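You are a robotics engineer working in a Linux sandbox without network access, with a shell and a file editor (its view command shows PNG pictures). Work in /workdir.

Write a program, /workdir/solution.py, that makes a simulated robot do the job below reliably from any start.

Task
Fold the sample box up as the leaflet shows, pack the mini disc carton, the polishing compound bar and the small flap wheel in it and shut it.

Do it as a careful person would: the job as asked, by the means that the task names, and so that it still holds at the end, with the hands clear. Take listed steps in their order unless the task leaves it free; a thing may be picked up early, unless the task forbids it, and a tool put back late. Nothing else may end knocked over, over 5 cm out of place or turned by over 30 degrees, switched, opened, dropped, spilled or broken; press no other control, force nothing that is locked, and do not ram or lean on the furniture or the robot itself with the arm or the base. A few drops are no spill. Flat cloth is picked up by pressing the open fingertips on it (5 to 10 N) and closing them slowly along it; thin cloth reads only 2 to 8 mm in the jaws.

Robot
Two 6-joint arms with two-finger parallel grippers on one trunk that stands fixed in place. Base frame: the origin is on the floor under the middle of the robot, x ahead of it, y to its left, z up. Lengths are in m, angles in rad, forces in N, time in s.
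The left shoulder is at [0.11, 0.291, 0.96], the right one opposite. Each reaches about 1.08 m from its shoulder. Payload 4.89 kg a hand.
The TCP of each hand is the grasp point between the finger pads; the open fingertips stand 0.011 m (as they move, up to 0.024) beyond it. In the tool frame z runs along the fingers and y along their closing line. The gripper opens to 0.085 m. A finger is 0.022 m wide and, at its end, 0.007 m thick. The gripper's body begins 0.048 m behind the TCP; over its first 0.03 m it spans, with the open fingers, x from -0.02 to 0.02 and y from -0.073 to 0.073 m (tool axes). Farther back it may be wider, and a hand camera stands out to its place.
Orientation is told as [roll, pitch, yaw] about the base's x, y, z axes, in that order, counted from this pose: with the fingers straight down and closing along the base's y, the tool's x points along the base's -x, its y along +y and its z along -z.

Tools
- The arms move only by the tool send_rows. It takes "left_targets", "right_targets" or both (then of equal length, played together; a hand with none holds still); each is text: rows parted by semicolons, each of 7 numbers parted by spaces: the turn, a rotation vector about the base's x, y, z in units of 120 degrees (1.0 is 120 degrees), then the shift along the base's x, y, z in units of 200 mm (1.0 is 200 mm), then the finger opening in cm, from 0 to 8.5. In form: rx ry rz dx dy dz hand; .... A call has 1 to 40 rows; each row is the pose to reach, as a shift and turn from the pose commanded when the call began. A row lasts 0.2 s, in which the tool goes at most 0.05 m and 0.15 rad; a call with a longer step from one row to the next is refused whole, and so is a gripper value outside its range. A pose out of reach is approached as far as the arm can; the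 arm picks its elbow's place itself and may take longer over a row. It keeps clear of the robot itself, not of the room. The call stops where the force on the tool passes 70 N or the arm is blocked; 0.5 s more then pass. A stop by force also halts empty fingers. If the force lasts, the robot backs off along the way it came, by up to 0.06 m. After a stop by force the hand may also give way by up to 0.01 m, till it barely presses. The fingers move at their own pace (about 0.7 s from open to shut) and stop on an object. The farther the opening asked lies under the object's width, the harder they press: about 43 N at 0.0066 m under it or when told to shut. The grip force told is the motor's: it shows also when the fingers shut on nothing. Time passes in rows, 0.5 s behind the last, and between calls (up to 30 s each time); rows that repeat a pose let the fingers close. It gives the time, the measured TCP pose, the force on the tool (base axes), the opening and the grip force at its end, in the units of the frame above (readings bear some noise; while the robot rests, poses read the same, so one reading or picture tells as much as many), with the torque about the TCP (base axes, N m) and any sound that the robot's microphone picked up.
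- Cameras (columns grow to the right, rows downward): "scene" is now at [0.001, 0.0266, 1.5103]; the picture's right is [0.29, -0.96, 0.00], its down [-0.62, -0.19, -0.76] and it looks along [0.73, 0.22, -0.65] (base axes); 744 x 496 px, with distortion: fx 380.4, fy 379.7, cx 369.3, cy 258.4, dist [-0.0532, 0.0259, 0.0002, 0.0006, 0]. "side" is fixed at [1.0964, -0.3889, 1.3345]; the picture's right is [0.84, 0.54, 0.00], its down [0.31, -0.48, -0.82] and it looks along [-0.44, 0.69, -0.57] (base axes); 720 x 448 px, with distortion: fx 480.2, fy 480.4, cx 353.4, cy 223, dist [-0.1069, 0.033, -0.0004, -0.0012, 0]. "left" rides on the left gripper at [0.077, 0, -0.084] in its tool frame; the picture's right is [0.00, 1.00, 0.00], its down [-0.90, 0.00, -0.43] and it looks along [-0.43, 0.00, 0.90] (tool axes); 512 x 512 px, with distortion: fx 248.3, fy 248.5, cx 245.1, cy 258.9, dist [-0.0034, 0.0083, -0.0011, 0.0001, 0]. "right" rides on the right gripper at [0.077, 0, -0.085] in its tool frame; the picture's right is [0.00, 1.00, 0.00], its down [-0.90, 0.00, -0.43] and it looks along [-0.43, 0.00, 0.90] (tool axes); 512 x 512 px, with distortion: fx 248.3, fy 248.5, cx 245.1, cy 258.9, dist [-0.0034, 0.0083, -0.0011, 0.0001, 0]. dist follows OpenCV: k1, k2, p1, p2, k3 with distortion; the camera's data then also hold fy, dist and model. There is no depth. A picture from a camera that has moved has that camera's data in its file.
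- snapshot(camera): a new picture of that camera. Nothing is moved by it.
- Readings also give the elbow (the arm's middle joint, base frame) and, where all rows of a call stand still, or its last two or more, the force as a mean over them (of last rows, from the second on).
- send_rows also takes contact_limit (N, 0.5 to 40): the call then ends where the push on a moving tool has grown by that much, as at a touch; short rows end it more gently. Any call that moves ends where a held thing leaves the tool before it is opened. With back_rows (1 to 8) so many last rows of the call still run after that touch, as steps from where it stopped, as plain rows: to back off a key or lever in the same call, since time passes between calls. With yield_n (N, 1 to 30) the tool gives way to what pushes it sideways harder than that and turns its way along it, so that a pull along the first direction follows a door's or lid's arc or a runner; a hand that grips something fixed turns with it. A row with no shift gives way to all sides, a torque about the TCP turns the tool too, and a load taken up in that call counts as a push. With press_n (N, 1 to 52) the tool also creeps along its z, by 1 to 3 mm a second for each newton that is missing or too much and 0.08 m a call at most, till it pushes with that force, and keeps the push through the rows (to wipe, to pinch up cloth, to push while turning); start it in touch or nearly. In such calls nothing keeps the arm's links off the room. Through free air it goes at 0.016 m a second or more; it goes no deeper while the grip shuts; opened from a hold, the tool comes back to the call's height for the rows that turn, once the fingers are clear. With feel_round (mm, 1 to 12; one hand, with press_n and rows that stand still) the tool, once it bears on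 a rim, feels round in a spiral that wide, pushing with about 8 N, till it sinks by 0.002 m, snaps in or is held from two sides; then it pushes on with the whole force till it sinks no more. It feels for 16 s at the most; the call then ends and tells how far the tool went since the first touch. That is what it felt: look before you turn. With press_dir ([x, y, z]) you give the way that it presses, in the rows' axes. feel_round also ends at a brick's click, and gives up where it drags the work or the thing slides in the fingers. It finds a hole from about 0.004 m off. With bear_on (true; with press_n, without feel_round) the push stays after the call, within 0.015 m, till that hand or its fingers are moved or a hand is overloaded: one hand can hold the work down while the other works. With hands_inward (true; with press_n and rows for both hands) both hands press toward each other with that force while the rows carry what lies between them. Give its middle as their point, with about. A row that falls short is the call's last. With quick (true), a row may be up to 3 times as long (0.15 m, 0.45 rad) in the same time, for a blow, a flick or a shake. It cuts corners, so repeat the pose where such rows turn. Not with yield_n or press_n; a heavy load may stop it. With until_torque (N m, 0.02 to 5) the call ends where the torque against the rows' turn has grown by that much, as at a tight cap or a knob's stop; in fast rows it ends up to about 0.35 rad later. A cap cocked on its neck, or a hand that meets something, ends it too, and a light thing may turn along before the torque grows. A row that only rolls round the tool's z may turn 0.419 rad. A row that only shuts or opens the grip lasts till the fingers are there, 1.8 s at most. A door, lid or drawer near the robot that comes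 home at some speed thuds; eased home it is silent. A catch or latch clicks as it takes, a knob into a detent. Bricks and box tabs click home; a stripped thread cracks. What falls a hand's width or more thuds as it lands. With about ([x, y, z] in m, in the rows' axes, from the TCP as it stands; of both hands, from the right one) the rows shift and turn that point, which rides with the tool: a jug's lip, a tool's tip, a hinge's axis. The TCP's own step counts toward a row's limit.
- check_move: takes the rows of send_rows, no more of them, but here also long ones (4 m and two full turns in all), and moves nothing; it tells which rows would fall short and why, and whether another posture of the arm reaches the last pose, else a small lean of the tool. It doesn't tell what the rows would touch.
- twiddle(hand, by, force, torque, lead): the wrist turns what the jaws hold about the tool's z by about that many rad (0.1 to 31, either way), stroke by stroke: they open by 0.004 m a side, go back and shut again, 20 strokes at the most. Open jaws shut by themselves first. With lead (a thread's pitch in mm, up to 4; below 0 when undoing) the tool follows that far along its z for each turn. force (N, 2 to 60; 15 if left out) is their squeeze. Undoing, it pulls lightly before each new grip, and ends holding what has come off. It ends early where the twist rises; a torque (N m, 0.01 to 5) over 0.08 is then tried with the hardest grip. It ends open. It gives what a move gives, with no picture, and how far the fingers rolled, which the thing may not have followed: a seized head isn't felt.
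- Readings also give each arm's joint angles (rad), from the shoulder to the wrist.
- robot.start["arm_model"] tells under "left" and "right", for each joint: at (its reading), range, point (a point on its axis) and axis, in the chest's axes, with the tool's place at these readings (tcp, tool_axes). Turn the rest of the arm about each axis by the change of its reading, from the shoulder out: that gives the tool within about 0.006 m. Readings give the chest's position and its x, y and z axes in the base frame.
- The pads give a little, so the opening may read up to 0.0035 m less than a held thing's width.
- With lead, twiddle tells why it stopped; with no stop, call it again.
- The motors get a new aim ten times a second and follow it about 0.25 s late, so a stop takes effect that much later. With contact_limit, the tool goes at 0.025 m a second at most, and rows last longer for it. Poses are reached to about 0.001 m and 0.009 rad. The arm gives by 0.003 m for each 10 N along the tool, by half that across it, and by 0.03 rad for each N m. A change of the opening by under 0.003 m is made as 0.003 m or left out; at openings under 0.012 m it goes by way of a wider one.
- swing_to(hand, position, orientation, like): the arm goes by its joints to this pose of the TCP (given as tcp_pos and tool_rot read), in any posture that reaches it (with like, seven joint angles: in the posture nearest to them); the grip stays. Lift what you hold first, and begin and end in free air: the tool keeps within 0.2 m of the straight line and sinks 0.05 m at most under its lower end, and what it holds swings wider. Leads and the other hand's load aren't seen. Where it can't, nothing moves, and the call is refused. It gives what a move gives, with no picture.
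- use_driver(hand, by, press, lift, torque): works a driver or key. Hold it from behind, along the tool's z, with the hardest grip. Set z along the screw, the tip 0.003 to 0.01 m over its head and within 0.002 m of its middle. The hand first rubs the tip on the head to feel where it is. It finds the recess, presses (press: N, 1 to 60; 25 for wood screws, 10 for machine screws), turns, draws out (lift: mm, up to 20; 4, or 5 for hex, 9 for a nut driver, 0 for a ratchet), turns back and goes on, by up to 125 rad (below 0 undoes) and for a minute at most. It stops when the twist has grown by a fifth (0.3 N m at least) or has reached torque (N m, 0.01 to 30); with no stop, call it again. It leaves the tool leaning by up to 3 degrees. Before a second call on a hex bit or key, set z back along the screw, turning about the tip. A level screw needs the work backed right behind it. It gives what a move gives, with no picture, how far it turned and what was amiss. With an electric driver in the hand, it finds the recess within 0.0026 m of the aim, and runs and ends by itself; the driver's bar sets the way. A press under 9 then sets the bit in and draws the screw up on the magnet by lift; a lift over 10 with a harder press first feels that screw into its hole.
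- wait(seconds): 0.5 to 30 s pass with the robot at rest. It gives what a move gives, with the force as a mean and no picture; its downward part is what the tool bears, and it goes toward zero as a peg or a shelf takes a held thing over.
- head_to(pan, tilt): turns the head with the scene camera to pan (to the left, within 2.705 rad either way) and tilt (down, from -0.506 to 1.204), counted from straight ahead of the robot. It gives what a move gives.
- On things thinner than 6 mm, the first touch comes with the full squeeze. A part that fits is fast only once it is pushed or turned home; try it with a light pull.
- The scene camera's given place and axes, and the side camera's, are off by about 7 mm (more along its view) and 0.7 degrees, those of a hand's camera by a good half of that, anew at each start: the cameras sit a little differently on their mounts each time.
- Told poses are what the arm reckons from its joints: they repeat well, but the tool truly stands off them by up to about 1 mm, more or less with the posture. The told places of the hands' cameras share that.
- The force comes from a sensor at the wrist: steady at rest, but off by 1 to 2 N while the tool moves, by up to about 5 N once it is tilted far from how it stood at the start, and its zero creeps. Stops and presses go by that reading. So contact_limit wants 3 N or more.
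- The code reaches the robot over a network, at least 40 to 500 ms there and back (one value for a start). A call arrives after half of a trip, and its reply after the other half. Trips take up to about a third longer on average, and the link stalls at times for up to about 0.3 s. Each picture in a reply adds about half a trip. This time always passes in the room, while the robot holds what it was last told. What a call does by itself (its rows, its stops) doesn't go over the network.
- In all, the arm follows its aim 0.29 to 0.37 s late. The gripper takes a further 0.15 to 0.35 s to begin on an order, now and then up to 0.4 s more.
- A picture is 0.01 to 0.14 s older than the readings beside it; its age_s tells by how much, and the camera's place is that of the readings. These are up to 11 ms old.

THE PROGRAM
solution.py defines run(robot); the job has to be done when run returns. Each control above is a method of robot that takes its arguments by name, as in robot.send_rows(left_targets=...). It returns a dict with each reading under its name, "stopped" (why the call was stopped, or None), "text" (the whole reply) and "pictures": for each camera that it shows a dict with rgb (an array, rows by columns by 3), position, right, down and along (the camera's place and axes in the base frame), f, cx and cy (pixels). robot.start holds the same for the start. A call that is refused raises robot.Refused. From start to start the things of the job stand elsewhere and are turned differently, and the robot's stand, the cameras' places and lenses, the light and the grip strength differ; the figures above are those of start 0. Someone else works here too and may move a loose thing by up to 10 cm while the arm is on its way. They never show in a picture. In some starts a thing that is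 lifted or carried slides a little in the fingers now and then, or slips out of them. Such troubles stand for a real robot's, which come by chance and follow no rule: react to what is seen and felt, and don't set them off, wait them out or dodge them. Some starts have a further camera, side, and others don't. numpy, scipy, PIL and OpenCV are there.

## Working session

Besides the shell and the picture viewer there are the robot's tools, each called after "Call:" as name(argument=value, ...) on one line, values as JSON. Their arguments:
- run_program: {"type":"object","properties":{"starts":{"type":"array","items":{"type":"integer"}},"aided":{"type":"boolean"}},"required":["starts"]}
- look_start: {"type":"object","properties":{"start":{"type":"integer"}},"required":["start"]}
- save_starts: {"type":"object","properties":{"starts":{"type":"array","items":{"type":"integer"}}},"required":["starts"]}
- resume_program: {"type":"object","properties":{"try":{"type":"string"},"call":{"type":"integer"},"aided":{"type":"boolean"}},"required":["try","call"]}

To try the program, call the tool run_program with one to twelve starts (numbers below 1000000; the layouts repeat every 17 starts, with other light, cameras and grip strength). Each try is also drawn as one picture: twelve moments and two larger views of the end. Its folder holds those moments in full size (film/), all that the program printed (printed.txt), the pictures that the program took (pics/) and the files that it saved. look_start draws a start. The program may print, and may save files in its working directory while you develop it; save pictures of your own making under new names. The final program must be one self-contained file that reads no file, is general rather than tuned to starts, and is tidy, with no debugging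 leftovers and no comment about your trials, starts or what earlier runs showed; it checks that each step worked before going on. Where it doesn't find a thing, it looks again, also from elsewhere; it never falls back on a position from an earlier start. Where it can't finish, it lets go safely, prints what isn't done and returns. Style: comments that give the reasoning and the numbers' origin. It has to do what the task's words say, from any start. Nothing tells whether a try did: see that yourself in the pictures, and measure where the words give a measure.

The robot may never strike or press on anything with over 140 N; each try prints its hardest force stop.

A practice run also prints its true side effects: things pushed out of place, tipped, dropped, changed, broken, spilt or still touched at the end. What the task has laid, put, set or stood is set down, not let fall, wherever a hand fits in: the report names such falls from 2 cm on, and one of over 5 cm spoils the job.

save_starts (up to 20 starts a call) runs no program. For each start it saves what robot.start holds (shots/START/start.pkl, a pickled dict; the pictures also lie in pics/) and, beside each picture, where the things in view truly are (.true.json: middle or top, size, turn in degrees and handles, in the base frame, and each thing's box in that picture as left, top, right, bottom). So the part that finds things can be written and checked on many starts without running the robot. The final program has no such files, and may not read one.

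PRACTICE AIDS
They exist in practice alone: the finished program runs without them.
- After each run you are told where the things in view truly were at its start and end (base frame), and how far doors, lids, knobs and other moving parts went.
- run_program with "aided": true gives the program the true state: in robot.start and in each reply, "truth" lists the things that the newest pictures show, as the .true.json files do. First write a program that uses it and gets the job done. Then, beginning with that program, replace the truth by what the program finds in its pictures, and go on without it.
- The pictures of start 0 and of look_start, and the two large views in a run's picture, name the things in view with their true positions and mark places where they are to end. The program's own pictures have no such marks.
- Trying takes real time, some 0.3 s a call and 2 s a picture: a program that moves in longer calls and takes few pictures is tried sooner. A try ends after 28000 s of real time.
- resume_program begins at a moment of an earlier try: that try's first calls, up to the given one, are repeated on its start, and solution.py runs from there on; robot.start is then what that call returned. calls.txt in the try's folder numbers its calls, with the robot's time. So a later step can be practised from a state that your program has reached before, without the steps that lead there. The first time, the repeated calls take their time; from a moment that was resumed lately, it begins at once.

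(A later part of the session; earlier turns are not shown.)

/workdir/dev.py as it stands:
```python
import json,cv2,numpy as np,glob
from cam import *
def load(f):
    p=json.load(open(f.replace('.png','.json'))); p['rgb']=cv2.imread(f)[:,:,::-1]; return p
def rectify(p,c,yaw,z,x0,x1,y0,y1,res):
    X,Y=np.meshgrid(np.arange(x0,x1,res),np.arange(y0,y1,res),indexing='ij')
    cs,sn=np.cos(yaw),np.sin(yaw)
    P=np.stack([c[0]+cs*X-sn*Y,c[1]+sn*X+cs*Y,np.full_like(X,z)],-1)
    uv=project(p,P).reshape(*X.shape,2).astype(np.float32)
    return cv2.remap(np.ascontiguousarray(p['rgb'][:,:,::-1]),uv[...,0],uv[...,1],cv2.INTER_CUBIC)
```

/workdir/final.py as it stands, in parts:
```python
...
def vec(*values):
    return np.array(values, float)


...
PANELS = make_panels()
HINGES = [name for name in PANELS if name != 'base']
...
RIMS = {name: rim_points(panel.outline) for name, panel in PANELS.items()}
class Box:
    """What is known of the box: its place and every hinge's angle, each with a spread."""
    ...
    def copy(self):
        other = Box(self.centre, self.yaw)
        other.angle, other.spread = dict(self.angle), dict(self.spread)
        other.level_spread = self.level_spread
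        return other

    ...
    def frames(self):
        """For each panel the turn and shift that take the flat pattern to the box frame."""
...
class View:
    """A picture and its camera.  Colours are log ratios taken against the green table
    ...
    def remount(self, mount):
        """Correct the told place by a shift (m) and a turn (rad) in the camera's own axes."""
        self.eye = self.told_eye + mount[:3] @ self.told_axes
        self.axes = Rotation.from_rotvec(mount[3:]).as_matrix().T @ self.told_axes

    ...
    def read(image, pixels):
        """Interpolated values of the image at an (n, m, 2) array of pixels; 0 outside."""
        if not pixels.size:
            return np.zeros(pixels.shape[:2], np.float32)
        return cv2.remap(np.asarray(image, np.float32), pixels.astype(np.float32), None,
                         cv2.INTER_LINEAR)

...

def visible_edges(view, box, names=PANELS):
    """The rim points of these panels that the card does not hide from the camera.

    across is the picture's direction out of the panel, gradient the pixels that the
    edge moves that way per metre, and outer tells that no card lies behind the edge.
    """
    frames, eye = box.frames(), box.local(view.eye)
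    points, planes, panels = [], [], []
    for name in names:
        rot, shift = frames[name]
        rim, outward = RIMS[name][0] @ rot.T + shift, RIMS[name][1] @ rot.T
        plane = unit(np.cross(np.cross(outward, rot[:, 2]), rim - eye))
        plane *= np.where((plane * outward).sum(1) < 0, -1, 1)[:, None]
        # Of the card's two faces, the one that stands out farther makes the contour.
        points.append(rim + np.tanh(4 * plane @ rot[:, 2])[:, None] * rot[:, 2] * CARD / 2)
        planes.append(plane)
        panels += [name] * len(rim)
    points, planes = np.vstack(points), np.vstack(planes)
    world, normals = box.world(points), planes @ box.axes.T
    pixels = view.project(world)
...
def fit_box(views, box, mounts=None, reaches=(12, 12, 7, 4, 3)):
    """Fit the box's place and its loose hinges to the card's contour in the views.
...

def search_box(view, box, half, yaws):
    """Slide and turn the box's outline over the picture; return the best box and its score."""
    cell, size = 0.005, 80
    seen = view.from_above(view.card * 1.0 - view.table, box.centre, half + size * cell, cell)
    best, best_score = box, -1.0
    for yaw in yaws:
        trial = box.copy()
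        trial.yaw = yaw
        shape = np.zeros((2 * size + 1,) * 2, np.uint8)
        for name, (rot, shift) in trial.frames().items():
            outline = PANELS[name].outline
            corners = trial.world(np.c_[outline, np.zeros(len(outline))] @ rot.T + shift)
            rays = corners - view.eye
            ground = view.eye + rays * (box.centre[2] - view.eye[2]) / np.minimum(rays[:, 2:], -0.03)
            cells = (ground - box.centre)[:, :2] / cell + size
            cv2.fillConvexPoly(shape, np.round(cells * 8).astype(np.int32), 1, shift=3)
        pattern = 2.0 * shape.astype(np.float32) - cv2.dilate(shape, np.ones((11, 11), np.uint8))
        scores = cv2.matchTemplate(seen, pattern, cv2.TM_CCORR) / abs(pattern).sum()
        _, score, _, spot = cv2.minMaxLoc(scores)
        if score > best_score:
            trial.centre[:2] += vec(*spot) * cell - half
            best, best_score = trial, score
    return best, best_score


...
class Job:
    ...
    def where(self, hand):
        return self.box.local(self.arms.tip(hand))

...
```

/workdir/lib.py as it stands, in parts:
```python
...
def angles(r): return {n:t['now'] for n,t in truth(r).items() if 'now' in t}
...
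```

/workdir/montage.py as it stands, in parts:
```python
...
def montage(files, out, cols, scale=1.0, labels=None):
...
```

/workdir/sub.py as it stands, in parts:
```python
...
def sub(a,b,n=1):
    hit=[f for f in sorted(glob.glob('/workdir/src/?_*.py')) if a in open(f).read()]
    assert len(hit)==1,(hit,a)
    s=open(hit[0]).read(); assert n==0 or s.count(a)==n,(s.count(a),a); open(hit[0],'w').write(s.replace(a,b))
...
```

```bash
cd /workdir && cat build.py dbg.py exp.py sub.py; nproc; free -g
```

```text
import sys,glob
src=''.join(open(f).read() for f in sorted(glob.glob('/workdir/src/?_*.py')))
open('/workdir/final.py','w').write(src)
if len(sys.argv)>1 and sys.argv[1]=='final': open('/workdir/solution.py','w').write(src)
else:
    opts=dict(a.split('=') for a in sys.argv[1:])
    open('/workdir/solution.py','w').write(src+'\n\nOPTS=%r\n'%opts+open('/workdir/dbg.py').read())
import sys,pickle,time,traceback,os
sys.path.insert(0,'/workdir')
import lib as _lib
def _n(name): return name.replace('near','left').replace('far','right').replace(' wing',' lid wing') if name!='flap' else 'lid flap'
class _Count:
    def __init__(s,r): s.r=r; s.start=r.start; s.Refused=r.Refused; s.calls=0; s.truth=_lib.truth(r.start); s.t=0; s.note=''; s.pic=None
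    def __getattr__(s,n):
        f=getattr(s.r,n)
        def g(**k):
            s.calls+=1; x=f(**k); s.truth=_lib.truth(x) or s.truth; s.t=x.get('t',s.t)
            st=x.get('stopped'); far=[q for q in x if 'out of reach' in q]
            if st and 'as was asked' not in st: _log('STOP',st[:160])
            if far: _log('SHORT',far[0][:30],str(x[far[0]])[:120])
            for l in x.get('text','').split('\n'):
                if l.startswith('heard'): _log(l[:80])
            if n=='snapshot': s.pic=x['pictures'][k['camera']]; s.pics.append(s.pic)
            return x
        return g
_J=None; _F=None; _DATA=[]
def _log(*a):
    print('#%d %.0fs'%(_J.robot.calls+int(OPTS.get('base',0)),_J.robot.t),*a,file=_F,flush=True)
def _true():
    T=_J.robot.truth
    if 'sample box' not in T: return None
    A=[(0,0)];B=[T['sample box']['centre'][:2]]
    for n,v in _lib.PIV.items():
        if n in T and (n in('back wall','left side','right side','front wall') or 'lid' in n and all(k in T and abs(T[k]['now'])<2 for k in('back wall','lid'))): A.append(v);B.append(T[n]['pivot'][:2])
    if len(A)<3: return None
    A=np.array(A)/1000;B=np.array(B);a=A-A.mean(0);b=B-B.mean(0)
    y=np.degrees(np.arctan2((a[:,0]*b[:,1]-a[:,1]*b[:,0]).sum(),(a*b).sum()))
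    box=Box(np.r_[B.mean(0)-turn(UP,y)[:2,:2]@A.mean(0),0.74],y)
    for n in HINGES: box.angle[n]=T[_n(n)]['now'] if _n(n) in T else np.nan
    return box
def _state():
    t=_true(); b=_J.box
    if not t or not b: return ''
    return 'err %s %.1f y%.1f | '%(np.round(t.local(b.centre),1).tolist(),wrap(b.yaw-t.yaw),wrap(t.yaw-_J.table.yaw))+' '.join('%s=%.0f'%(_AB.get(n) or ''.join(w[0] for w in n.split()),a) for n,a in t.angle.items() if abs(a)>1.5 and abs(a-_LAST.get(n,0))>1.5 and not _LAST.__setitem__(n,a))
_LAST={}
_AB={'front wall':'A','wall top':'B','inner wall':'C','lid':'lid','flap':'flap'}
def _brief(x):
    if isinstance(x,(Sample,Fold)): return x.name
    if isinstance(x,Found): return 'F(%s %.0f %.2f)'%(np.round(_J.box.local(x.centre)[:2]).tolist(),wrap(x.yaw-_J.box.yaw),x.score)
    if isinstance(x,Grasp): return 'G(%s %s %.0f)'%(x.hand,x.lean,np.degrees(np.arcsin(x.pose.axes[2,1])))
    if isinstance(x,Hold): return '%s%s'%(x.hand[0],x.point[:2])
    if isinstance(x,(float,np.floating)): return '%.4g'%x
    return str(x) if isinstance(x,(str,int,bool,np.bool_)) else ''
def _wrap(name):
    f=getattr(Job,name)
    def g(s,*a,**k):
        before=s.box.copy() if s.box else None; s.robot.pics=getattr(s.robot,'pics',[]); n0=len(s.robot.pics); t0=time.process_time()
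        r=f(s,*a,**k); extra=''
        for p in s.robot.pics[n0:] if name in KEEP else ():
            t=_true()
            _DATA.append(dict(tag=name,args=[_brief(x) for x in a],call=s.robot.calls,pic={**p,'rgb':cv2.imencode('.png',np.ascontiguousarray(p['rgb']))[1]},box=before and dict(vars(before)),true=t and dict(vars(t)),mounts=dict(s.mounts),tints=dict(s.tints),things=s.robot.truth))
        if name=='spot' and r and a[1].name in s.robot.truth:
            t=s.robot.truth[a[1].name]; extra='d %s %.0f z%.3f tilt%s'%(np.round((r.centre-t['centre'])[:2]*1000).tolist(),wrap(r.yaw-t['yaw'],period(a[1])),t['centre'][2],t['tilt'])
        if name in('pick','put'): extra='w %s gf %s'%([s.arms.opening(h) for h in(LEFT,RIGHT)],[s.arms.state[h+'_gripper_force'] for h in(LEFT,RIGHT)])
        if name=='refine_table': extra='%.1f %.3f %.2f'%tuple(s.table)
        _log(name,*filter(None,map(_brief,a)),'->',_brief(r),extra,_state(),'cpu%.1f'%(time.process_time()-t0) if time.process_time()-t0>2.5 else '')
        return r
    setattr(Job,name,g)
KEEP=('look','measure','overview','calibrate','spot','survey','find_blank')
for _name in KEEP+('refine_table','drag','touch','lift_edge','overfold','raise_front','tuck_front','pick','put','rake','raise_lid','tuck_lid'):
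    if hasattr(Job,_name): _wrap(_name)
_w=Arms.wait
def _wait(s,t):
    _w(s,t); _log('  dwell',[np.round(s.force(h)@_J.box.axes).tolist() for h in(LEFT,RIGHT)],_state())
Arms.wait=_wait
_run=run
def run(robot):
    global _J,_F,STEPS
    _F=open('log.txt','w'); robot=_Count(robot); robot.pics=[]; first=int(OPTS.get('first',0))
    init=Job.__init__
    def make(s,r):
        global _J
        _J=s; init(s,r)
        if 'load' in OPTS:
            d=pickle.load(open('/workdir/runs/%s/state%d.pkl'%(OPTS['load'],first),'rb'))
            s.box=Box((0,0,0),0); vars(s.box).update(d['box']); s.table=Table(*d['table']); s.mounts=d['mounts']; s.tints=d['tints']
            for h in s.arms.aim: s.arms.aim[h]=s.arms.aim[h]._replace(grip=0.0)
    Job.__init__=make
    def stage(k,f):
        def g(job):
            if k: pickle.dump(dict(box=dict(vars(job.box)),table=tuple(job.table),mounts=job.mounts,tints=job.tints),open('state%d.pkl'%k,'wb'))
            _log('== STEP',k,f.__name__); getattr(job,STEPNAMES[k])()
        return g
    STEPS=[(w,stage(k,f)) for k,(w,f) in enumerate(STEPS)][first:int(OPTS.get('last',99))+1]
    try:
        if 'exp' in OPTS:
            exec(open('/workdir/exp.py').read(),globals()); j=Job(robot); globals()[OPTS['exp']](j)
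        else: _run(robot)
    except Exception: traceback.print_exc(file=_F); traceback.print_exc(limit=-2)
    _LAST.clear(); _log('END',_state()); _F.close(); pickle.dump(_DATA,open('data.pkl','wb'))
STEPNAMES=[{'g':'find_blank'}.get(f.__name__,f.__name__) for _,f in STEPS]
def truebox(j):
    j.picture('scene'); t=_true(); j.box.centre[:2]=t.centre[:2]; j.box.centre[2]=0.74; j.box.yaw=t.yaw
def rep(j,h,tag):
    t=_true(); e=(vec(*j.arms.state[h+'_tcp_pos'])-j.arms.aim[h].place)@j.box.axes*1000
    a=t.angle
    _log(tag,'e',e.round(1)[1:],'F',(j.arms.force(h)@j.box.axes).round(1),'dY %.1f'%j.box.local(t.centre)[1],'A%.0f B%.0f C%.0f th%.0f ears %.0f %.0f'%(a['front wall'],a['wall top'],a['inner wall'],a['front wall']+a['wall top']+a['inner wall']-180,a['near front ear'],a['far front ear']))
def unload(j,h): j.arms.aim[h]=shifted(j.arms.aim[h],-j.arms.force(h)*0.00048)
def tuck1(j):
    truebox(j); unload(j,RIGHT); rep(j,RIGHT,str(j.where(RIGHT).round(1)))
    j.hold(Hold(LEFT,(0,68,CARD),(180,0,35),40))
    for y,z,ly in ((-69,46,0),(-65,54,0),(-58,59,5),(-52,59,10),(-47,52,15),(-45,44,20),(-46,35,25),(-49,26,25),(-53,18,25),(-57,12,25),(-62,8,25),(-67,7,25),(-72,7,25),(-77,8,25),(-82,9,25),(-86,10,25)):
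        j.arms.go(RIGHT,j.corner((0,y,z),attitude(180,-18,ly),-1),step=0.004); rep(j,RIGHT,(y,z))
        if np.linalg.norm(j.arms.force(RIGHT))>35: break
    j.picture('scene'); j.picture('right')
    j.arms.go(RIGHT,j.corner((0,-60,14),attitude(180,-18,25),-1),j.corner((0,-40,80),attitude(180,-18,15),-1),step=0.01); rep(j,RIGHT,'off')
    j.arms.wait(5); rep(j,RIGHT,'off')
def follow(j,path,lx=-18):
    for y,z,ly in path:
        j.arms.go(RIGHT,j.corner((0,y,z),attitude(180,lx,ly),-1),step=0.004); rep(j,RIGHT,(y,z))
        if np.linalg.norm(j.arms.force(RIGHT))>35: break
def off(j):
    j.picture('scene')
    j.arms.go(RIGHT,j.corner((0,-60,14),attitude(180,-18,25),-1),j.corner((0,-40,80),attitude(180,-18,15),-1),step=0.01); rep(j,RIGHT,'off')
    j.arms.wait(5)
def tuck2(j):
    truebox(j)
    j.hold(Hold(LEFT,(0,68,CARD),(180,0,35),40)); rep(j,RIGHT,str(j.where(RIGHT).round(1)))
    follow(j,((-66,39,3),(-58,34,10),(-52,28,17),(-51,21,25),(-54,14,25),(-59,8,25),(-64,6,25),(-69,7.5,25),(-74,9,25),(-79,11,25),(-84,13,25),(-88,14,25)))
    off(j)
def tuck3(j):
    truebox(j)
    j.hold(Hold(LEFT,(0,68,CARD),(180,0,35),40))
    follow(j,((-68,51,0),(-63,55,0),(-57,56,0),(-52,54,3),(-48,49,8),(-46,42,13),(-47,32,19),(-50,21,25),(-54,14,25),(-59,8,25),(-64,6,25),(-69,6.5,25),(-74,7.5,25),(-79,9,25),(-84,10,25),(-88,11,25)))
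    off(j)
def wide(j,path,lx=-18,ly=6,lim=42):
    for y,z in path:
        j.arms.go(RIGHT,j.corner((0,y,z),attitude(270,lx,ly),-1),step=0.004); rep(j,RIGHT,(y,z))
        if np.linalg.norm(j.arms.force(RIGHT))>lim: break
def tuck4(j):
    truebox(j)
    j.hold(Hold(LEFT,(0,68,CARD),(180,0,35),50))
    j.arms.go(RIGHT,*[j.corner((0,y,z),attitude(180,-18,0),1) for y,z in((-58, 60), (-62, 80), (-90, 105), (-130, 125))],step=0.015); j.arms.settle(RIGHT)
    j.arms.go(RIGHT,*[j.corner((0,y,z),attitude(270,-18,6),-1) for y,z in((-150,130),(-140,100),(-125,85))])
    wide(j,((-110, 72), (-95, 63), (-82, 57), (-70, 48), (-60, 37), (-54, 27), (-54, 17),(-58, 9), (-63, 5), (-68, 5), (-73, 6), (-78, 7), (-83, 8), (-88, 9),(-92,9.5),(-96,10),(-100,10)))
    j.picture('scene')
    j.arms.go(RIGHT,*[j.corner((0,y,z),attitude(270,-18,6),-1) for y,z in((-60,14),(-50,80))],step=0.01); rep(j,RIGHT,'off'); j.arms.wait(5)
import glob
def sub(a,b,n=1):
    hit=[f for f in sorted(glob.glob('/workdir/src/?_*.py')) if a in open(f).read()]
    assert len(hit)==1,(hit,a)
    s=open(hit[0]).read(); assert n==0 or s.count(a)==n,(s.count(a),a); open(hit[0],'w').write(s.replace(a,b))
def between(a,z,b):
    "replace from a up to (not including) z"
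    hit=[f for f in sorted(glob.glob('/workdir/src/?_*.py')) if a in open(f).read()]
    assert len(hit)==1,(hit,a)
    s=open(hit[0]).read(); assert s.count(a)==1,a; i=s.index(a); k=s.index(z,i+1) if z else len(s); open(hit[0],'w').write(s[:i]+b+s[k:])
2
               total        used        free      shared  buff/cache   available
Mem:               3           0           3           0           0           3
Swap:              0           0           0
```

```bash
cd /workdir && cat runs/049_start13/log.txt | cut -c1-170; echo; cat runs/053_start13/log.txt | cut -c1-150
```

```text
#0 0s == STEP 0 find_blank
#1 0s find_blank ->   err [13.4, 6.0, 0.0] 0.2 y-2.9 |  
#1 0s == STEP 1 place_blank
#4 5s overview ->   err [5.5, -1.9, 0.0] 0.5 y-2.8 |  
#4 5s refine_table ->  0.0 0.575 0.55 err [5.5, -1.9, 0.0] 0.5 y-2.8 |  
#9 17s touch left 0.021 -> -0.0007007  err [5.5, -2.0, 0.0] 0.4 y-2.8 |  
#11 22s touch right 0.0039 -> 5.107e-05  err [5.6, -2.0, -0.7] 0.4 y-2.8 |  
#16 36s drag 0.286 ->   err [-19.8, 33.4, -0.7] 0.5 y-0.2 |  
#18 38s overview ->   err [6.7, -1.6, -0.7] 0.6 y-0.3 |  
#18 38s refine_table ->  0.0 0.575 0.55 err [6.7, -1.6, -0.7] 0.6 y-0.3 |  
#20 44s touch left 0.0039 -> 0  err [6.7, -1.6, -0.7] 0.6 y-0.3 |  
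#22 49s touch right 0.0039 -> 0.0003511  err [6.1, -1.8, -0.7] 0.5 y-0.2 |  
#27 59s drag -0.04117 ->   err [0.3, 1.2, -0.7] 0.1 y-0.2 |  
#29 61s overview ->   err [4.7, -2.2, -0.7] 0.5 y-0.2 |  
#29 61s refine_table ->  0.0 0.575 0.55 err [4.7, -2.2, -0.7] 0.5 y-0.2 |  
#44 97s calibrate -> True  err [-0.1, -0.2, -0.7] 0.1 y-0.2 |  
#44 97s == STEP 2 fold_sides
#46 103s touch left -> 7.305e-05  err [-0.1, -0.2, -0.7] 0.2 y-0.3 |  
#49 110s look right ->   err [-0.7, -2.2, -0.7] -0.2 y-0.2 |  
#54 120s lift_edge right 51.5 12 5 ->   err [-4.5, -2.2, -0.7] -0.0 y-0.3 | ns=22 
#57 134s   dwell [[6.0, -2.0, 36.0], [-8.0, -0.0, 7.0]] err [-6.6, -3.0, -0.7] 0.1 y-0.4 | ns=158 nfe=-69 nbe=-69
#59 138s overfold right 51.5 15 167 ->   err [-6.6, -3.0, -0.7] 0.1 y-0.4 | ns=93 nfe=-38 nbe=-38 
#60 139s measure right near side -> 93  err [-6.6, -3.0, -0.7] 0.1 y-0.4 |  
#65 154s touch right -> 0.0001684  err [-4.5, -3.2, -0.7] -0.0 y-0.3 |  
#68 160s look left ->   err [0.4, -0.5, -0.7] 0.1 y-0.5 |  
#73 170s lift_edge left 51.5 16 0 ->   err [0.4, -1.2, -0.7] -0.1 y-0.3 | fs=22 
#76 186s   dwell [[8.0, 1.0, 7.0], [-6.0, -4.0, 36.0]] err [1.4, -1.8, -0.7] -0.5 y0.2 | fs=158 ffe=-68 fbe=-68
#78 190s overfold left 51.5 15 162 ->   err [1.3, -1.8, -0.7] -0.5 y0.1 | fs=93 ffe=-37 fbe=-37 
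#79 192s measure left far side -> 92  err [1.2, -2.0, -0.7] -0.4 y-0.0 |  
#80 195s == STEP 3 fold_ears
#83 201s touch right -> 0.0004439  err [1.2, -1.4, -0.7] -0.5 y0.2 |  
#86 207s look left ->   err [1.1, -0.4, -0.7] 0.1 y0.0 |  
#89 222s   dwell [[0.0, 0.0, 1.0], [-2.0, -3.0, 25.0]] err [1.5, -1.4, -0.7] -0.4 y0.5 | fs=88 fbe=151
#92 227s measure left far back ear -> 88  err [1.3, -1.4, -0.7] -0.4 y0.5 | fbe=90 
#94 230s look left ->   err [-0.1, -1.1, -0.7] 0.3 y0.5 |  
#97 246s   dwell [[-1.0, -1.0, 1.0], [-2.0, -3.0, 25.0]] err [-0.3, -1.5, -0.7] 0.2 y0.7 | fs=85 ffe=147
#100 252s measure left far front ear -> 88  err [-0.3, -1.5, -0.7] 0.2 y0.7 | ffe=87 
#104 262s touch right -> -0.0008381  err [-0.1, -1.2, -0.7] 0.3 y0.5 |  
#107 268s look left ->   err [-1.9, -0.6, -0.7] 0.2 y0.5 |  
#110 283s   dwell [[1.0, 0.0, 1.0], [-1.0, -2.0, 25.0]] err [-3.4, -0.0, -0.7] 0.7 y0.0 | ns=87 nbe=155
#113 288s measure left near back ear -> 88  err [-3.6, -0.0, -0.7] 0.8 y-0.2 | nbe=92 
#117 298s touch left -> -0.0003322  err [-3.1, 0.0, -0.7] 0.9 y-0.2 |  
#120 304s look right ->   err [-1.4, 1.1, -0.7] 0.1 y-0.2 |  
#123 319s   dwell [[-5.0, -1.0, 34.0], [1.0, 0.0, 1.0]] err [-1.6, 1.3, -0.7] 0.2 y-0.3 | nfe=149
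#126 324s measure right near front ear -> 88  err [-1.6, 1.3, -0.7] 0.2 y-0.3 | ns=84 nfe=88 
#126 324s == STEP 4 fold_front
#129 330s touch left -> -0.0004322  err [-1.4, 1.0, -0.7] 0.2 y-0.3 |  
#132 335s look right ->   err [-0.9, -0.6, -0.7] 0.1 y-0.3 |  
#137 345s lift_edge right 53 14 0 ->   err [-1.6, -1.5, -0.7] 0.3 y-0.4 | wt=3 iw=13 
#145 366s   dwell [[-3.0, 0.0, 33.0], [1.0, 2.0, 11.0]] err [-1.9, -1.8, -0.7] 0.4 y-0.5 | fw=90 wt=98 iw=31 ns=90 nfe=90 fs=90 ffe=90
#146 368s raise_front ->   err [-2.0, -1.8, -0.7] 0.5 y-0.6 | fw=52 wt=57 iw=16 nfe=88 ffe=88 
#148 372s look right ->   err [-0.6, -1.0, -0.7] 0.3 y-0.6 |  
#159 394s tuck_front ->   err [-1.1, 4.3, -0.7] 0.5 y-0.8 | iw=44 
#159 394s measure right front wall -> 90  err [-1.1, 4.3, -0.7] 0.5 y-0.8 |  
#164 402s touch right -> 0.001508  err [-1.3, 4.1, -0.7] 0.5 y-0.9 | fw=47 wt=68 iw=53 
#168 412s == STEP 5 fold_wings
#170 418s touch right -> -9.972e-05  err [0.4, 2.1, -0.7] 0.5 y-0.8 |  
#173 424s look left ->   err [2.6, -0.2, -0.7] 0.2 y-0.9 |  
#178 435s lift_edge left 42 16 0 ->   err [2.9, -1.0, -0.7] 0.1 y-0.7 | fw=22 
#181 449s   dwell [[3.0, -1.0, 4.0], [-8.0, -6.0, 30.0]] err [3.6, -1.7, -0.7] -0.2 y-0.4 | fw=165
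#183 454s overfold left 42 15 167 ->   err [3.6, -1.7, -0.7] -0.2 y-0.4 | fw=98 
#184 455s measure left far wing -> 98  err [3.6, -1.7, -0.7] -0.2 y-0.4 |  
#188 464s touch right -> -5.642e-05  err [3.4, -1.1, -0.7] -0.2 y-0.5 |  
#191 469s look left ->   err [-2.0, 0.5, -0.7] -0.2 y-0.4 |  
#195 486s   dwell [[0.0, -1.0, 1.0], [1.0, -5.0, 34.0]] err [-0.8, -0.1, -0.7] 1.0 y-1.5 | 
#197 490s overfold left 42 15 167 ->   err [-0.9, -0.2, -0.7] 0.9 y-1.5 |  
#198 492s measure left near wing -> 97  err [-0.9, -0.2, -0.7] 0.9 y-1.5 |  
#200 496s look left ->   err [-0.4, 1.7, -0.7] 0.2 y-1.5 |  
#205 506s lift_edge left 42.5 16 0 ->   err [0.2, 1.8, -0.7] 0.3 y-1.6 | flap=23 
#208 520s   dwell [[1.0, 3.0, 1.0], [1.0, -5.0, 34.0]] err [0.2, 1.8, -0.7] 0.3 y-1.6 | flap=118
#210 523s overfold left 42.5 15 122 ->   err [0.2, 1.8, -0.7] 0.3 y-1.6 | flap=69 
#211 525s measure left flap -> 69  err [0.2, 1.8, -0.7] 0.3 y-1.6 |  
#213 531s == STEP 6 pack
#216 536s survey mini disc carton -> F([30.0, -537.0] 61 0.88)  err [1.2, 2.6, -0.7] 0.1 y-1.4 | wt=58 iw=44 
#219 541s spot right mini disc carton 0.14 -> F([32.0, -536.0] 58 0.89) d [1.0, 1.0] -1 z0.750 tilt0 err [1.2, 2.6, -0.7] 0.1 y-1.4 |  
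#221 543s spot right mini disc carton 0.14 -> F([31.0, -534.0] 61 0.90) d [0.0, 3.0] 2 z0.750 tilt0 err [1.2, 2.6, -0.7] 0.1 y-1.4 |  
#224 550s pick mini disc carton -> G(right 15 0) w [0.0, 0.0552] gf [20.0, 24.3] err [1.2, 2.6, -0.7] 0.1 y-1.4 |  
#231 564s STOP stopped in row 3 (right hand): the held thing left the tool; the commanded pose is now the measured one
#232 564s spot right mini disc carton 0.1 -> F([24.0, -94.0] 73 0.75) d [-0.0, -2.0] -1 z0.750 tilt0 err [19.5, -73.4, -0.7] -0.7 y-0.6 | fw=50 
#232 564s put mini disc carton G(right 15 0) ->  w [0.0, 0.0641] gf [20.1, 0.1] err [19.5, -73.4, -0.7] -0.7 y-0.6 |  
#235 568s spot right mini disc carton 0.14 -> F([25.0, -91.0] 73 0.84) d [0.0, 1.0] -1 z0.750 tilt0 err [19.5, -73.4, -0.7] -0.6 y-0.7 |  
#237 570s spot right mini disc carton 0.14 -> F([24.0, -91.0] 73 0.88) d [-1.0, 2.0] -1 z0.750 tilt0 err [19.5, -73.4, -0.7] -0.7 y-0.6 |  
#240 578s pick mini disc carton -> G(right 15 0) w [0.0, 0.0552] gf [20.2, 24.2] err [19.7, -87.6, -0.7] -1.3 y-0.1 | fw=41 
#247 590s STOP stopped in row 3 (right hand): the held thing left the tool; the commanded pose is now the measured one
#248 590s spot right mini disc carton 0.1 ->   err [19.1, -88.8, -0.7] -1.3 y0.0 | fw=46 
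#248 590s put mini disc carton G(right 15 0) ->  w [0.0, 0.0608] gf [20.0, 0.1] err [19.1, -88.8, -0.7] -1.3 y0.0 |  
#253 598s survey mini disc carton -> F([44.0, -46.0] 79 0.78)  err [18.9, -89.0, -0.7] -1.3 y0.0 |  
#256 603s spot right mini disc carton 0.14 ->   err [19.1, -88.7, -0.7] -1.4 y0.1 |  
#256 603s pick mini disc carton ->  w [0.0, 0.0773] gf [20.0, 0.0] err [19.1, -88.7, -0.7] -1.4 y0.1 |  
#261 611s survey mini disc carton -> F([44.0, -44.0] 79 0.78)  err [18.9, -89.0, -0.7] -1.3 y0.0 |  
#264 616s spot right mini disc carton 0.14 ->   err [19.1, -88.7, -0.7] -1.4 y0.1 |  
#264 616s pick mini disc carton ->  w [0.0, 0.0767] gf [19.6, 0.1] err [19.1, -88.7, -0.7] -1.4 y0.1 |  
#269 624s survey mini disc carton -> F([44.0, -46.0] 79 0.78)  err [18.9, -89.0, -0.7] -1.3 y0.0 |  
#272 629s spot right mini disc carton 0.14 ->   err [19.1, -88.7, -0.7] -1.4 y0.1 |  
#272 629s pick mini disc carton ->  w [0.0, 0.0776] gf [20.1, 0.1] err [19.1, -88.7, -0.7] -1.4 y0.1 |  
#277 638s survey mini disc carton -> F([44.0, -46.0] 79 0.78)  err [18.9, -89.0, -0.7] -1.3 y0.0 |  
#280 643s spot right mini disc carton 0.14 ->   err [19.1, -88.7, -0.7] -1.4 y0.1 |  
#280 643s pick mini disc carton ->  w [0.0, 0.0767] gf [20.2, 0.0] err [19.1, -88.7, -0.7] -1.4 y0.1 |  
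#285 651s survey mini disc carton -> F([44.0, -46.0] 79 0.78)  err [18.9, -89.0, -0.7] -1.3 y0.0 |  
#288 656s spot right mini disc carton 0.14 ->   err [19.1, -88.7, -0.7] -1.4 y0.1 |  
#288 656s pick mini disc carton ->  w [0.0, 0.0773] gf [20.1, 0.1] err [19.1, -88.7, -0.7] -1.4 y0.1 |  
#289 661s END err [19.1, -89.0, -0.7] -1.3 y-0.0 | iw=44 flap=69 ns=91 nfe=88 nbe=91 fs=91 fbe=89 fw=98

#149 372s touch left -> -0.001482  err [-0.0, 0.4, 0.0] -0.0 y-0.4 | A=90 B=97 C=26 ns=90 nfe=90 nbe=92 fs=90 fbe=89 
#153 384s (-110, 72) e [ 0.1 -0.7] F [-0.5 -1.5  1.9] dY -0.0 A52 B69 C17 th-41 ears 88 nan
#154 386s (-95, 63) e [ 0.2 -0.2] F [-0.5 -1.7  1.8] dY -0.0 A61 B79 C20 th-20 ears 88 nan
#155 388s (-82, 57) e [ 0.  -0.2] F [ 1.3 -1.5  1.9] dY 0.1 A72 B82 C20 th-5 ears 89 nan
#156 389s (-70, 48) e [0.9 0.2] F [ 0.1 -1.4  4.2] dY 0.1 A86 B85 C21 th12 ears 89 nan
#157 391s (-60, 37) e [ 0.5 -0. ] F [ 0.7 -0.7  4.8] dY 0.1 A90 B97 C25 th32 ears 90 nan
#158 392s (-54, 27) e [0.7 0.5] F [0.6 0.1 4.5] dY 0.1 A90 B98 C32 th40 ears 90 nan
#159 394s (-54, 17) e [1.5 1.6] F [0.5 1.1 5.1] dY 0.1 A90 B98 C40 th49 ears 90 nan
#160 395s (-58, 9) e [1.7 1.1] F [0.6 1.4 4.2] dY 0.1 A90 B98 C51 th60 ears 90 nan
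#161 396s (-63, 5) e [2.4 0.9] F [1.4 4.1 3.6] dY 0.1 A90 B98 C58 th67 ears 90 nan
#162 398s (-68, 5) e [4.7 1.1] F [0.3 9.5 4.3] dY 0.1 A89 B97 C62 th68 ears 90 nan
#163 399s (-73, 6) e [ 8.5 -0. ] F [ 3.  20.1  0.7] dY -0.3 A89 B96 C64 th69 ears 90 nan
#164 400s (-78, 7) e [7.8 0.5] F [ 2.1 17.2  1.5] dY -1.5 A89 B84 C82 th74 ears 90 nan
#165 401s (-83, 8) e [6.7 0.9] F [ 1.1 16.3  1. ] dY -1.7 A89 B72 C100 th82 ears 90 nan
#166 402s (-88, 9) e [ 7.3 -0.1] F [ 0.9 16.3  0.5] dY -1.9 A90 B70 C109 th88 ears 90 nan
#167 404s (-92, 9.5) e [ 9.8 -0.7] F [ 1.5 25.6 -2.3] dY -2.5 A90 B73 C107 th90 ears 90 nan
#168 405s (-96, 10) e [11.6 -1.3] F [ 2.9 31.  -4.4] dY -4.6 A90 B73 C107 th90 ears 90 nan
#169 406s (-100, 10) e [13.7 -1.1] F [ 4.7 36.6 -6.5] dY -6.6 A90 B73 C107 th90 ears 90 nan
#171 409s off e [ 0.5 -1.3] F [ 0.  -0.4  0. ] dY -5.3 A90 B79 C100 th89 ears 90 nan
#172 415s   dwell [[-1.0, -13.0, 49.0], [-0.0, -1.0, -0.0]] err [-2.3, 3.5, 0.0] 0.7 y-1.1 | B=79 C=100
#172 415s END err [-2.3, 3.5, 0.0] 0.7 y-1.1 | A=90 B=79 C=100 ns=90 nfe=90 nbe=92 fs=90 fbe=89
```

View /workdir/start0/pics/000_scene.png

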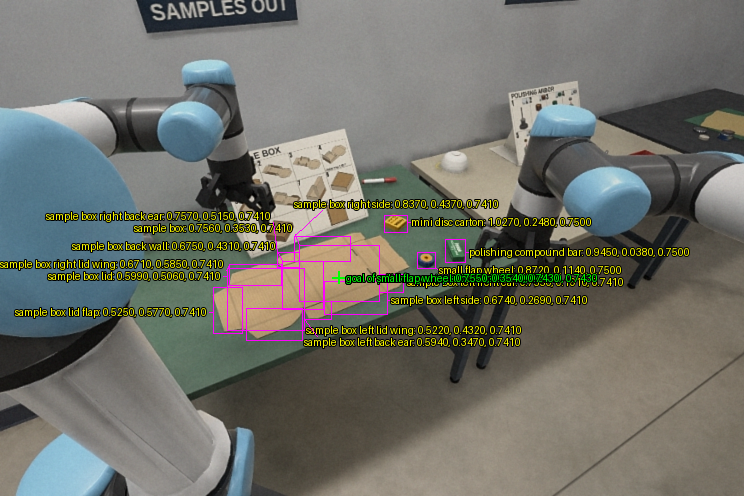

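```bash
cd /workdir && cat crop.py montage.py | head -40; python3 - <<'E'
import pickle,numpy as np
for r in('049_start13','049_start6'):
    D=pickle.load(open('runs/%s/data.pkl'%r,'rb'))
    print([(i,d['tag'],d['call'],d['args'][-1:] ) for i,d in enumerate(D) if d['tag'] in('look','measure')])
E
ls runs/049_start13 runs/049_start13/pics | head -80
```

```text
import sys,glob
from dev import *
def crop(f,c,r=0.13,size=400):
    p=load(f); u=project(p,[c])[0]; d=np.linalg.norm(np.array(c)-p['position']); k=p['f']*r/d
    M=np.array([[size/2/k,0,size/2-u[0]*size/2/k],[0,size/2/k,size/2-u[1]*size/2/k]])
    return cv2.warpAffine(np.ascontiguousarray(p['rgb'][:,:,::-1]),M,(size,size),flags=cv2.INTER_CUBIC)
if __name__=='__main__':
    c=[float(x) for x in sys.argv[1].split(',')]
    ims=[crop(f,c[:3],c[3] if len(c)>3 else 0.13) for f in sys.argv[2:]]
    while len(ims)%3 and len(ims)>4: ims.append(ims[0]*0)
    n=3 if len(ims)>4 else len(ims)
    cv2.imwrite('v/a.png',np.vstack([np.hstack(ims[i:i+n]) for i in range(0,len(ims),n)]))
import sys, cv2, numpy as np
def montage(files, out, cols, scale=1.0, labels=None):
    ims=[]
    for i,f in enumerate(files):
        im=cv2.imread(f) if isinstance(f,str) else f
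        if im is None: continue
        im=cv2.resize(im,None,fx=scale,fy=scale,interpolation=cv2.INTER_AREA if scale<1 else cv2.INTER_CUBIC)
        cv2.putText(im,str(labels[i] if labels else (f[-28:] if isinstance(f,str) else i)),(4,16),cv2.FONT_HERSHEY_SIMPLEX,0.5,(0,255,255),1)
        ims.append(im)
    h=max(i.shape[0] for i in ims); w=max(i.shape[1] for i in ims)
    rows=(len(ims)+cols-1)//cols
    M=np.zeros((rows*h,cols*w,3),np.uint8)
    for k,im in enumerate(ims):
        r,c=divmod(k,cols); M[r*h:r*h+im.shape[0],c*w:c*w+im.shape[1]]=im
    cv2.imwrite(out,M)
if __name__=='__main__':
    montage(sys.argv[4:],sys.argv[1],int(sys.argv[2]),float(sys.argv[3]))
[(10, 'look', 49, ['right']), (11, 'look', 68, ['left']), (12, 'look', 86, ['left']), (13, 'look', 94, ['left']), (14, 'look', 107, ['left']), (15, 'look', 120, ['right']), (16, 'look', 132, ['right']), (17, 'look', 148, ['right']), (18, 'look', 173, ['left']), (19, 'look', 191, ['left']), (20, 'look', 200, ['left'])]
[(10, 'look', 49, ['right']), (11, 'look', 68, ['left']), (12, 'look', 86, ['left']), (13, 'look', 94, ['left']), (14, 'look', 107, ['left']), (15, 'look', 120, ['right']), (16, 'look', 132, ['right']), (17, 'look', 148, ['right']), (18, 'look', 173, ['left']), (19, 'look', 191, ['left']), (20, 'look', 200, ['left'])]
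runs/049_start13:
calls.txt
data.pkl
film
film.png
log.txt
pics
printed.txt
solution.py
state1.pkl
state2.pkl
state3.pkl
state4.pkl
state5.pkl
state6.pkl

runs/049_start13/pics:
000_left.json
000_left.png
000_right.json
000_right.png
000_scene.json
000_scene.png
000_side.json
000_side.png
001_scene.json
001_scene.png
005_left.json
005_left.png
024_left.json
024_left.png
039_left.json
039_left.png
042_left.json
042_left.png
045_left.json
045_left.png
048_left.json
048_left.png
052_right.json
052_right.png
054_right.json
054_right.png
057_right.json
057_right.png
066_right.json
066_right.png
091_left.json
091_left.png
112_left.json
112_left.png
122_left.json
122_left.png
138_left.json
138_left.png
153_right.json
153_right.png
166_right.json
166_right.png
184_right.json
184_right.png
212_left.json
212_left.png
231_left.json
231_left.png
241_left.json
241_left.png
259_right.json
259_right.png
262_right.json
262_right.png
264_right.json
264_right.png
276_right.json
276_right.png
279_right.json
279_right.png
281_right.json
281_right.png
292_right.json
```

```bash
cd /workdir && python3 - <<'E'
import pickle,numpy as np,cv2
from montage import montage
D=pickle.load(open('runs/049_start13/data.pkl','rb'))
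ims=[cv2.imdecode(D[i]['pic']['rgb'],1)[:,:,::-1].copy() for i in(11,13,14,15,16,20)]
montage(ims,'v/a.png',3,1.0)
E
```

```text
(no output)
```

View /workdir/v/a.png

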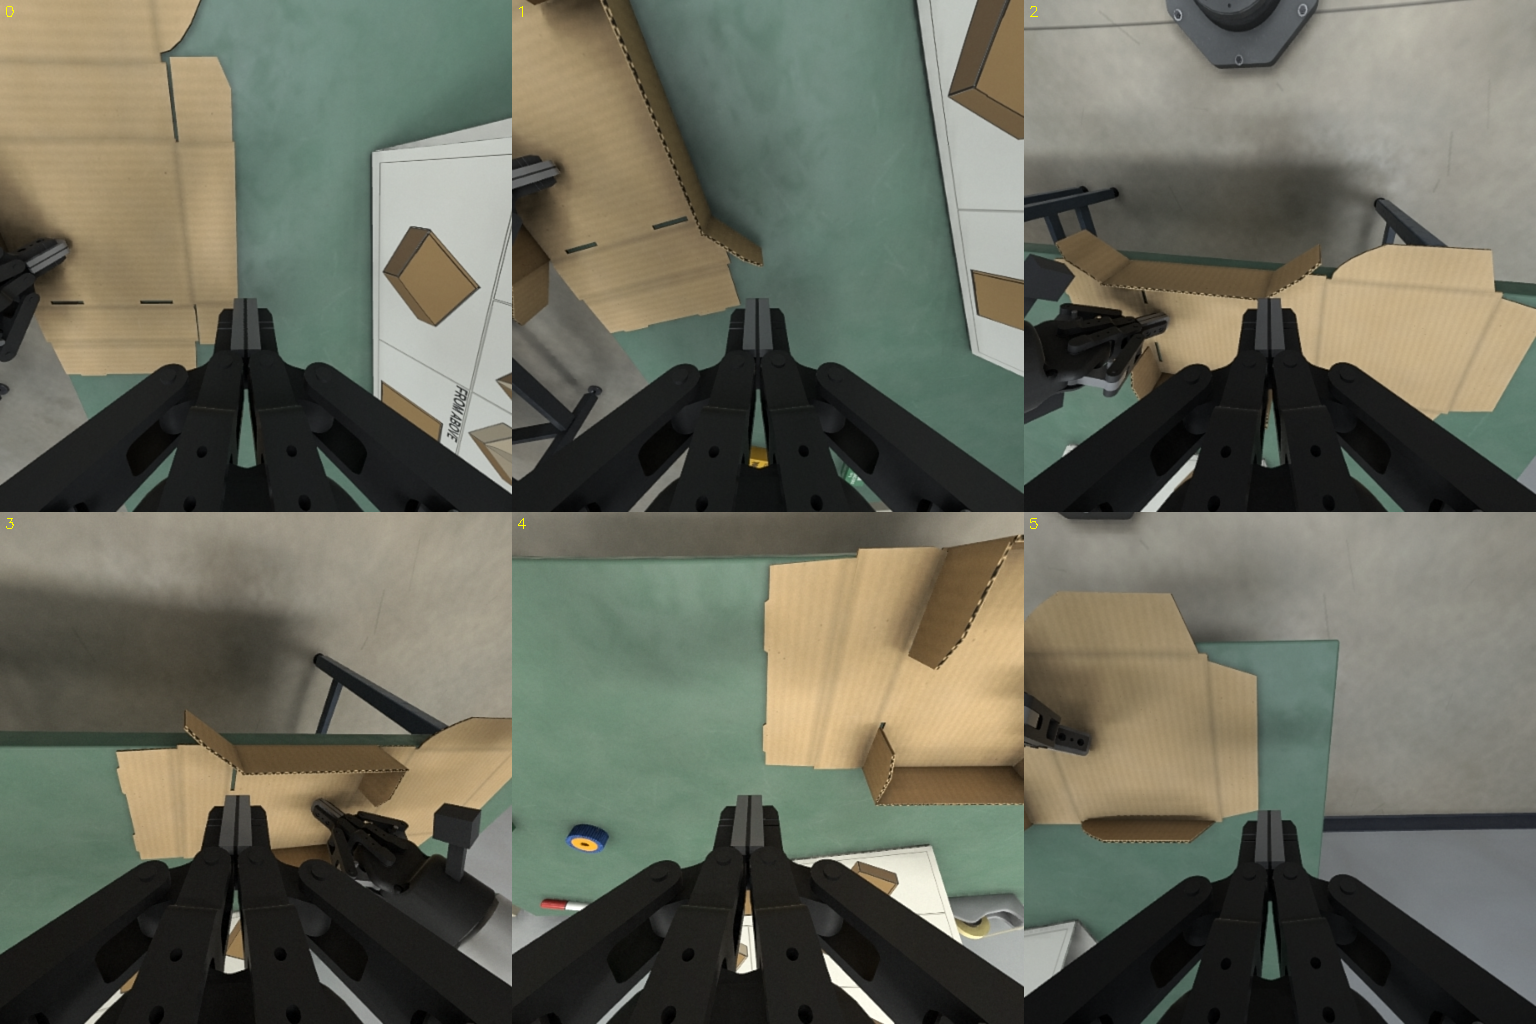

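```bash
cd /workdir && python3 - <<'E'
from sub import *
sub('''def search_box(view''','''def read_angle(view, box, name, angles):
    """The one of these angles at which the panel's rim is seen best, and how well (-1 to 1).

    A cut edge shows its flutes, and a standing panel is much darker than flat card, so
    the rim is a line of contrast even against card.  Points behind a finger count nothing.
    """
    trial, panel, scores = box.copy(), PANELS[name], []
    contrast = cv2.morphologyEx(view.light, cv2.MORPH_GRADIENT, np.ones((3, 3), np.uint8))
    contrast = np.maximum(contrast, cv2.morphologyEx(view.warm, cv2.MORPH_GRADIENT, np.ones((3, 3), np.uint8)))
    brown, lit = view.warm > 0.33, view.light > np.log(45)
    free = (RIMS[name][0] - panel.hinge) @ panel.outward > 8
    for angle in angles:
        trial.angle[name] = angle
        edges = visible_edges(view, trial, {name: free})
        pixels = edges.pixel[:, None] + edges.across[:, None] * vec(-4, -2, -1, 0, 4)[:, None]
        card, plain = view.read(brown, pixels) > 0.5, view.read(brown | lit, pixels).min(1) > 0.5
        strength = np.clip(view.read(contrast, pixels)[:, 1:4].mean(1) / 0.3, 0, 1)
        wrong = ~card[:, :2].any(1) | edges.outer & card[:, 4]
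        scores.append((np.where(wrong, -0.7, strength - 0.25) * plain).sum() / (plain.sum() + 0.3 * free.sum()))
    scores = np.convolve(np.pad(scores, 1, 'edge'), (0.25, 0.5, 0.25), 'valid')
    return float(angles[scores.argmax()]), scores.max()


def search_box(view''')
sub('''def visible_edges(view, box, names=PANELS):
    """The rim points of these panels that the card does not hide from the camera.
''','''def visible_edges(view, box, chosen=dict.fromkeys(PANELS, slice(None))):
    """The chosen rim points (panel -> index) that the card does not hide from the camera.
''')
sub('''    for name in names:
        rot, shift = frames[name]
        rim, outward = RIMS[name][0] @ rot.T + shift, RIMS[name][1] @ rot.T
''','''    for name, index in chosen.items():
        rot, shift = frames[name]
        rim, outward = RIMS[name][0][index] @ rot.T + shift, RIMS[name][1][index] @ rot.T
''')
E
python3 build.py >/dev/null; cat > tm.py <<'E'
import sys,pickle,time
from final import *
def load(d):
    p=dict(d['pic']); p['rgb']=cv2.imdecode(p['rgb'],1)
    cam=[a for a in d['args'] if a in('left','right')]; cam=cam[0] if cam else 'left'
    v=View(cam,p,*d['tints'].get(cam,())); v.remount(d['mounts'][cam])
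    b=Box((0,0,0),0); vars(b).update(d['box']); b=b.copy(); return v,b
if __name__=='__main__':
  for r in sys.argv[1:]:
    D=pickle.load(open('runs/%s/data.pkl'%r,'rb')); last=dict.fromkeys(HINGES,0)
    for i,d in enumerate(D):
        if d['true']: last.update({k:a for k,a in d['true']['angle'].items() if a==a})
        if d['tag']!='look': continue
        v,b=load(d); b.angle.update(last); b,ag=fit_box([v],b); out=[]
        for n in HINGES:
            if not n.endswith(('side','ear','wing','flap')): continue
            free=(RIMS[n][0]-PANELS[n].hinge)@PANELS[n].outward>8
            e=visible_edges(v,b,{n:free})
            if len(e.pixel)==0 or (v.read(v.warm>0.33,(e.pixel-3*e.across)[:,None])>0.5).sum()<0.4*free.sum(): continue
            t=time.time(); a,s=read_angle(v,b,n,np.arange(-45 if n.endswith('ear') else 0,125,1.5))
            out.append('%s %.0f>%.0f(%.2f)'%(''.join(w[0] for w in n.split()),last[n],a,s))
        print(i,'%.2f'%ag,' '.join(out))
    print(time.time()-t)
E
python3 tm.py 049_start13 049_start6
```

```text
10 0.94 ns 0>0(0.39) nfe 0>2(0.53) fs 0>3(0.16) fbe 0>3(0.29) fw 1>3(0.46)
11 1.00 fs 0>0(0.24) ffe 0>3(0.10) fbe 0>3(0.46)
12 0.96 fs 93>93(0.50) ffe -37>-39(0.52) fbe -37>-36(0.48) fw 0>3(0.45)
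13 0.97 nfe -38>-36(0.34) fs 87>86(0.42) ffe -37>-39(0.54)
14 0.98 f 0>0(0.45) ns 93>93(0.42) nfe -38>-39(0.44) nbe -38>-38(0.40) nw 1>0(0.42) ffe 87>87(0.37)
15 0.93 ns 86>86(0.49) nfe -38>-39(0.44) nbe 92>93(0.37) nw 0>0(0.32)
16 0.86 nfe 88>88(0.41) fs 84>86(0.47) ffe 87>87(0.42)
17 0.99 fbe 89>87(0.35)
18 0.99 f 0>6(0.40) ns 90>14(0.35) nbe 92>92(0.42) fbe 89>80(0.32) fw 0>0(0.48)
19 0.97 f 0>3(0.46) nw 0>6(0.44) fs 90>90(0.43) fbe 89>87(0.39) fw 98>96(0.57)
20 1.00 f 1>3(0.42) nw 0>3(0.20) fw 98>99(0.54)
0.9765183925628662
10 0.89 ns 0>8(0.34) nfe 0>2(0.55) fs 0>0(0.14) ffe 0>2(0.45) fbe 0>2(0.36) fw 0>0(0.48)
11 0.99 fs 0>0(0.19) ffe 0>2(0.23) fbe 0>4(0.41)
12 0.89 fs 91>92(0.37) ffe -30>-32(0.47) fbe -30>-28(0.41) fw 0>6(0.41)
13 0.97 nfe -39>-38(0.26) fs 85>84(0.34) ffe -30>-32(0.44)
14 0.92 ns 94>93(0.41) nfe -39>-40(0.36) nbe -39>-38(0.36) nw 0>2(0.39) ffe 91>90(0.30)
15 0.96 f 0>0(0.28) ns 87>87(0.50) nfe -39>-40(0.44) nbe 90>93(0.40) nw 0>0(0.39)
16 0.93 nfe 88>86(0.38) fs 83>84(0.48) ffe 90>88(0.50)
17 0.99 
18 0.91 f 0>3(0.37) ns 90>90(0.33) nbe 90>90(0.36) fbe 89>81(0.32) fw 0>0(0.42)
19 0.94 f 0>3(0.41) nw 0>0(0.46) fbe 89>90(0.31) fw 97>96(0.55)
20 1.00 f 1>4(0.39) nw 1>4(0.19) fw 97>96(0.50)
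0.6007888317108154
```

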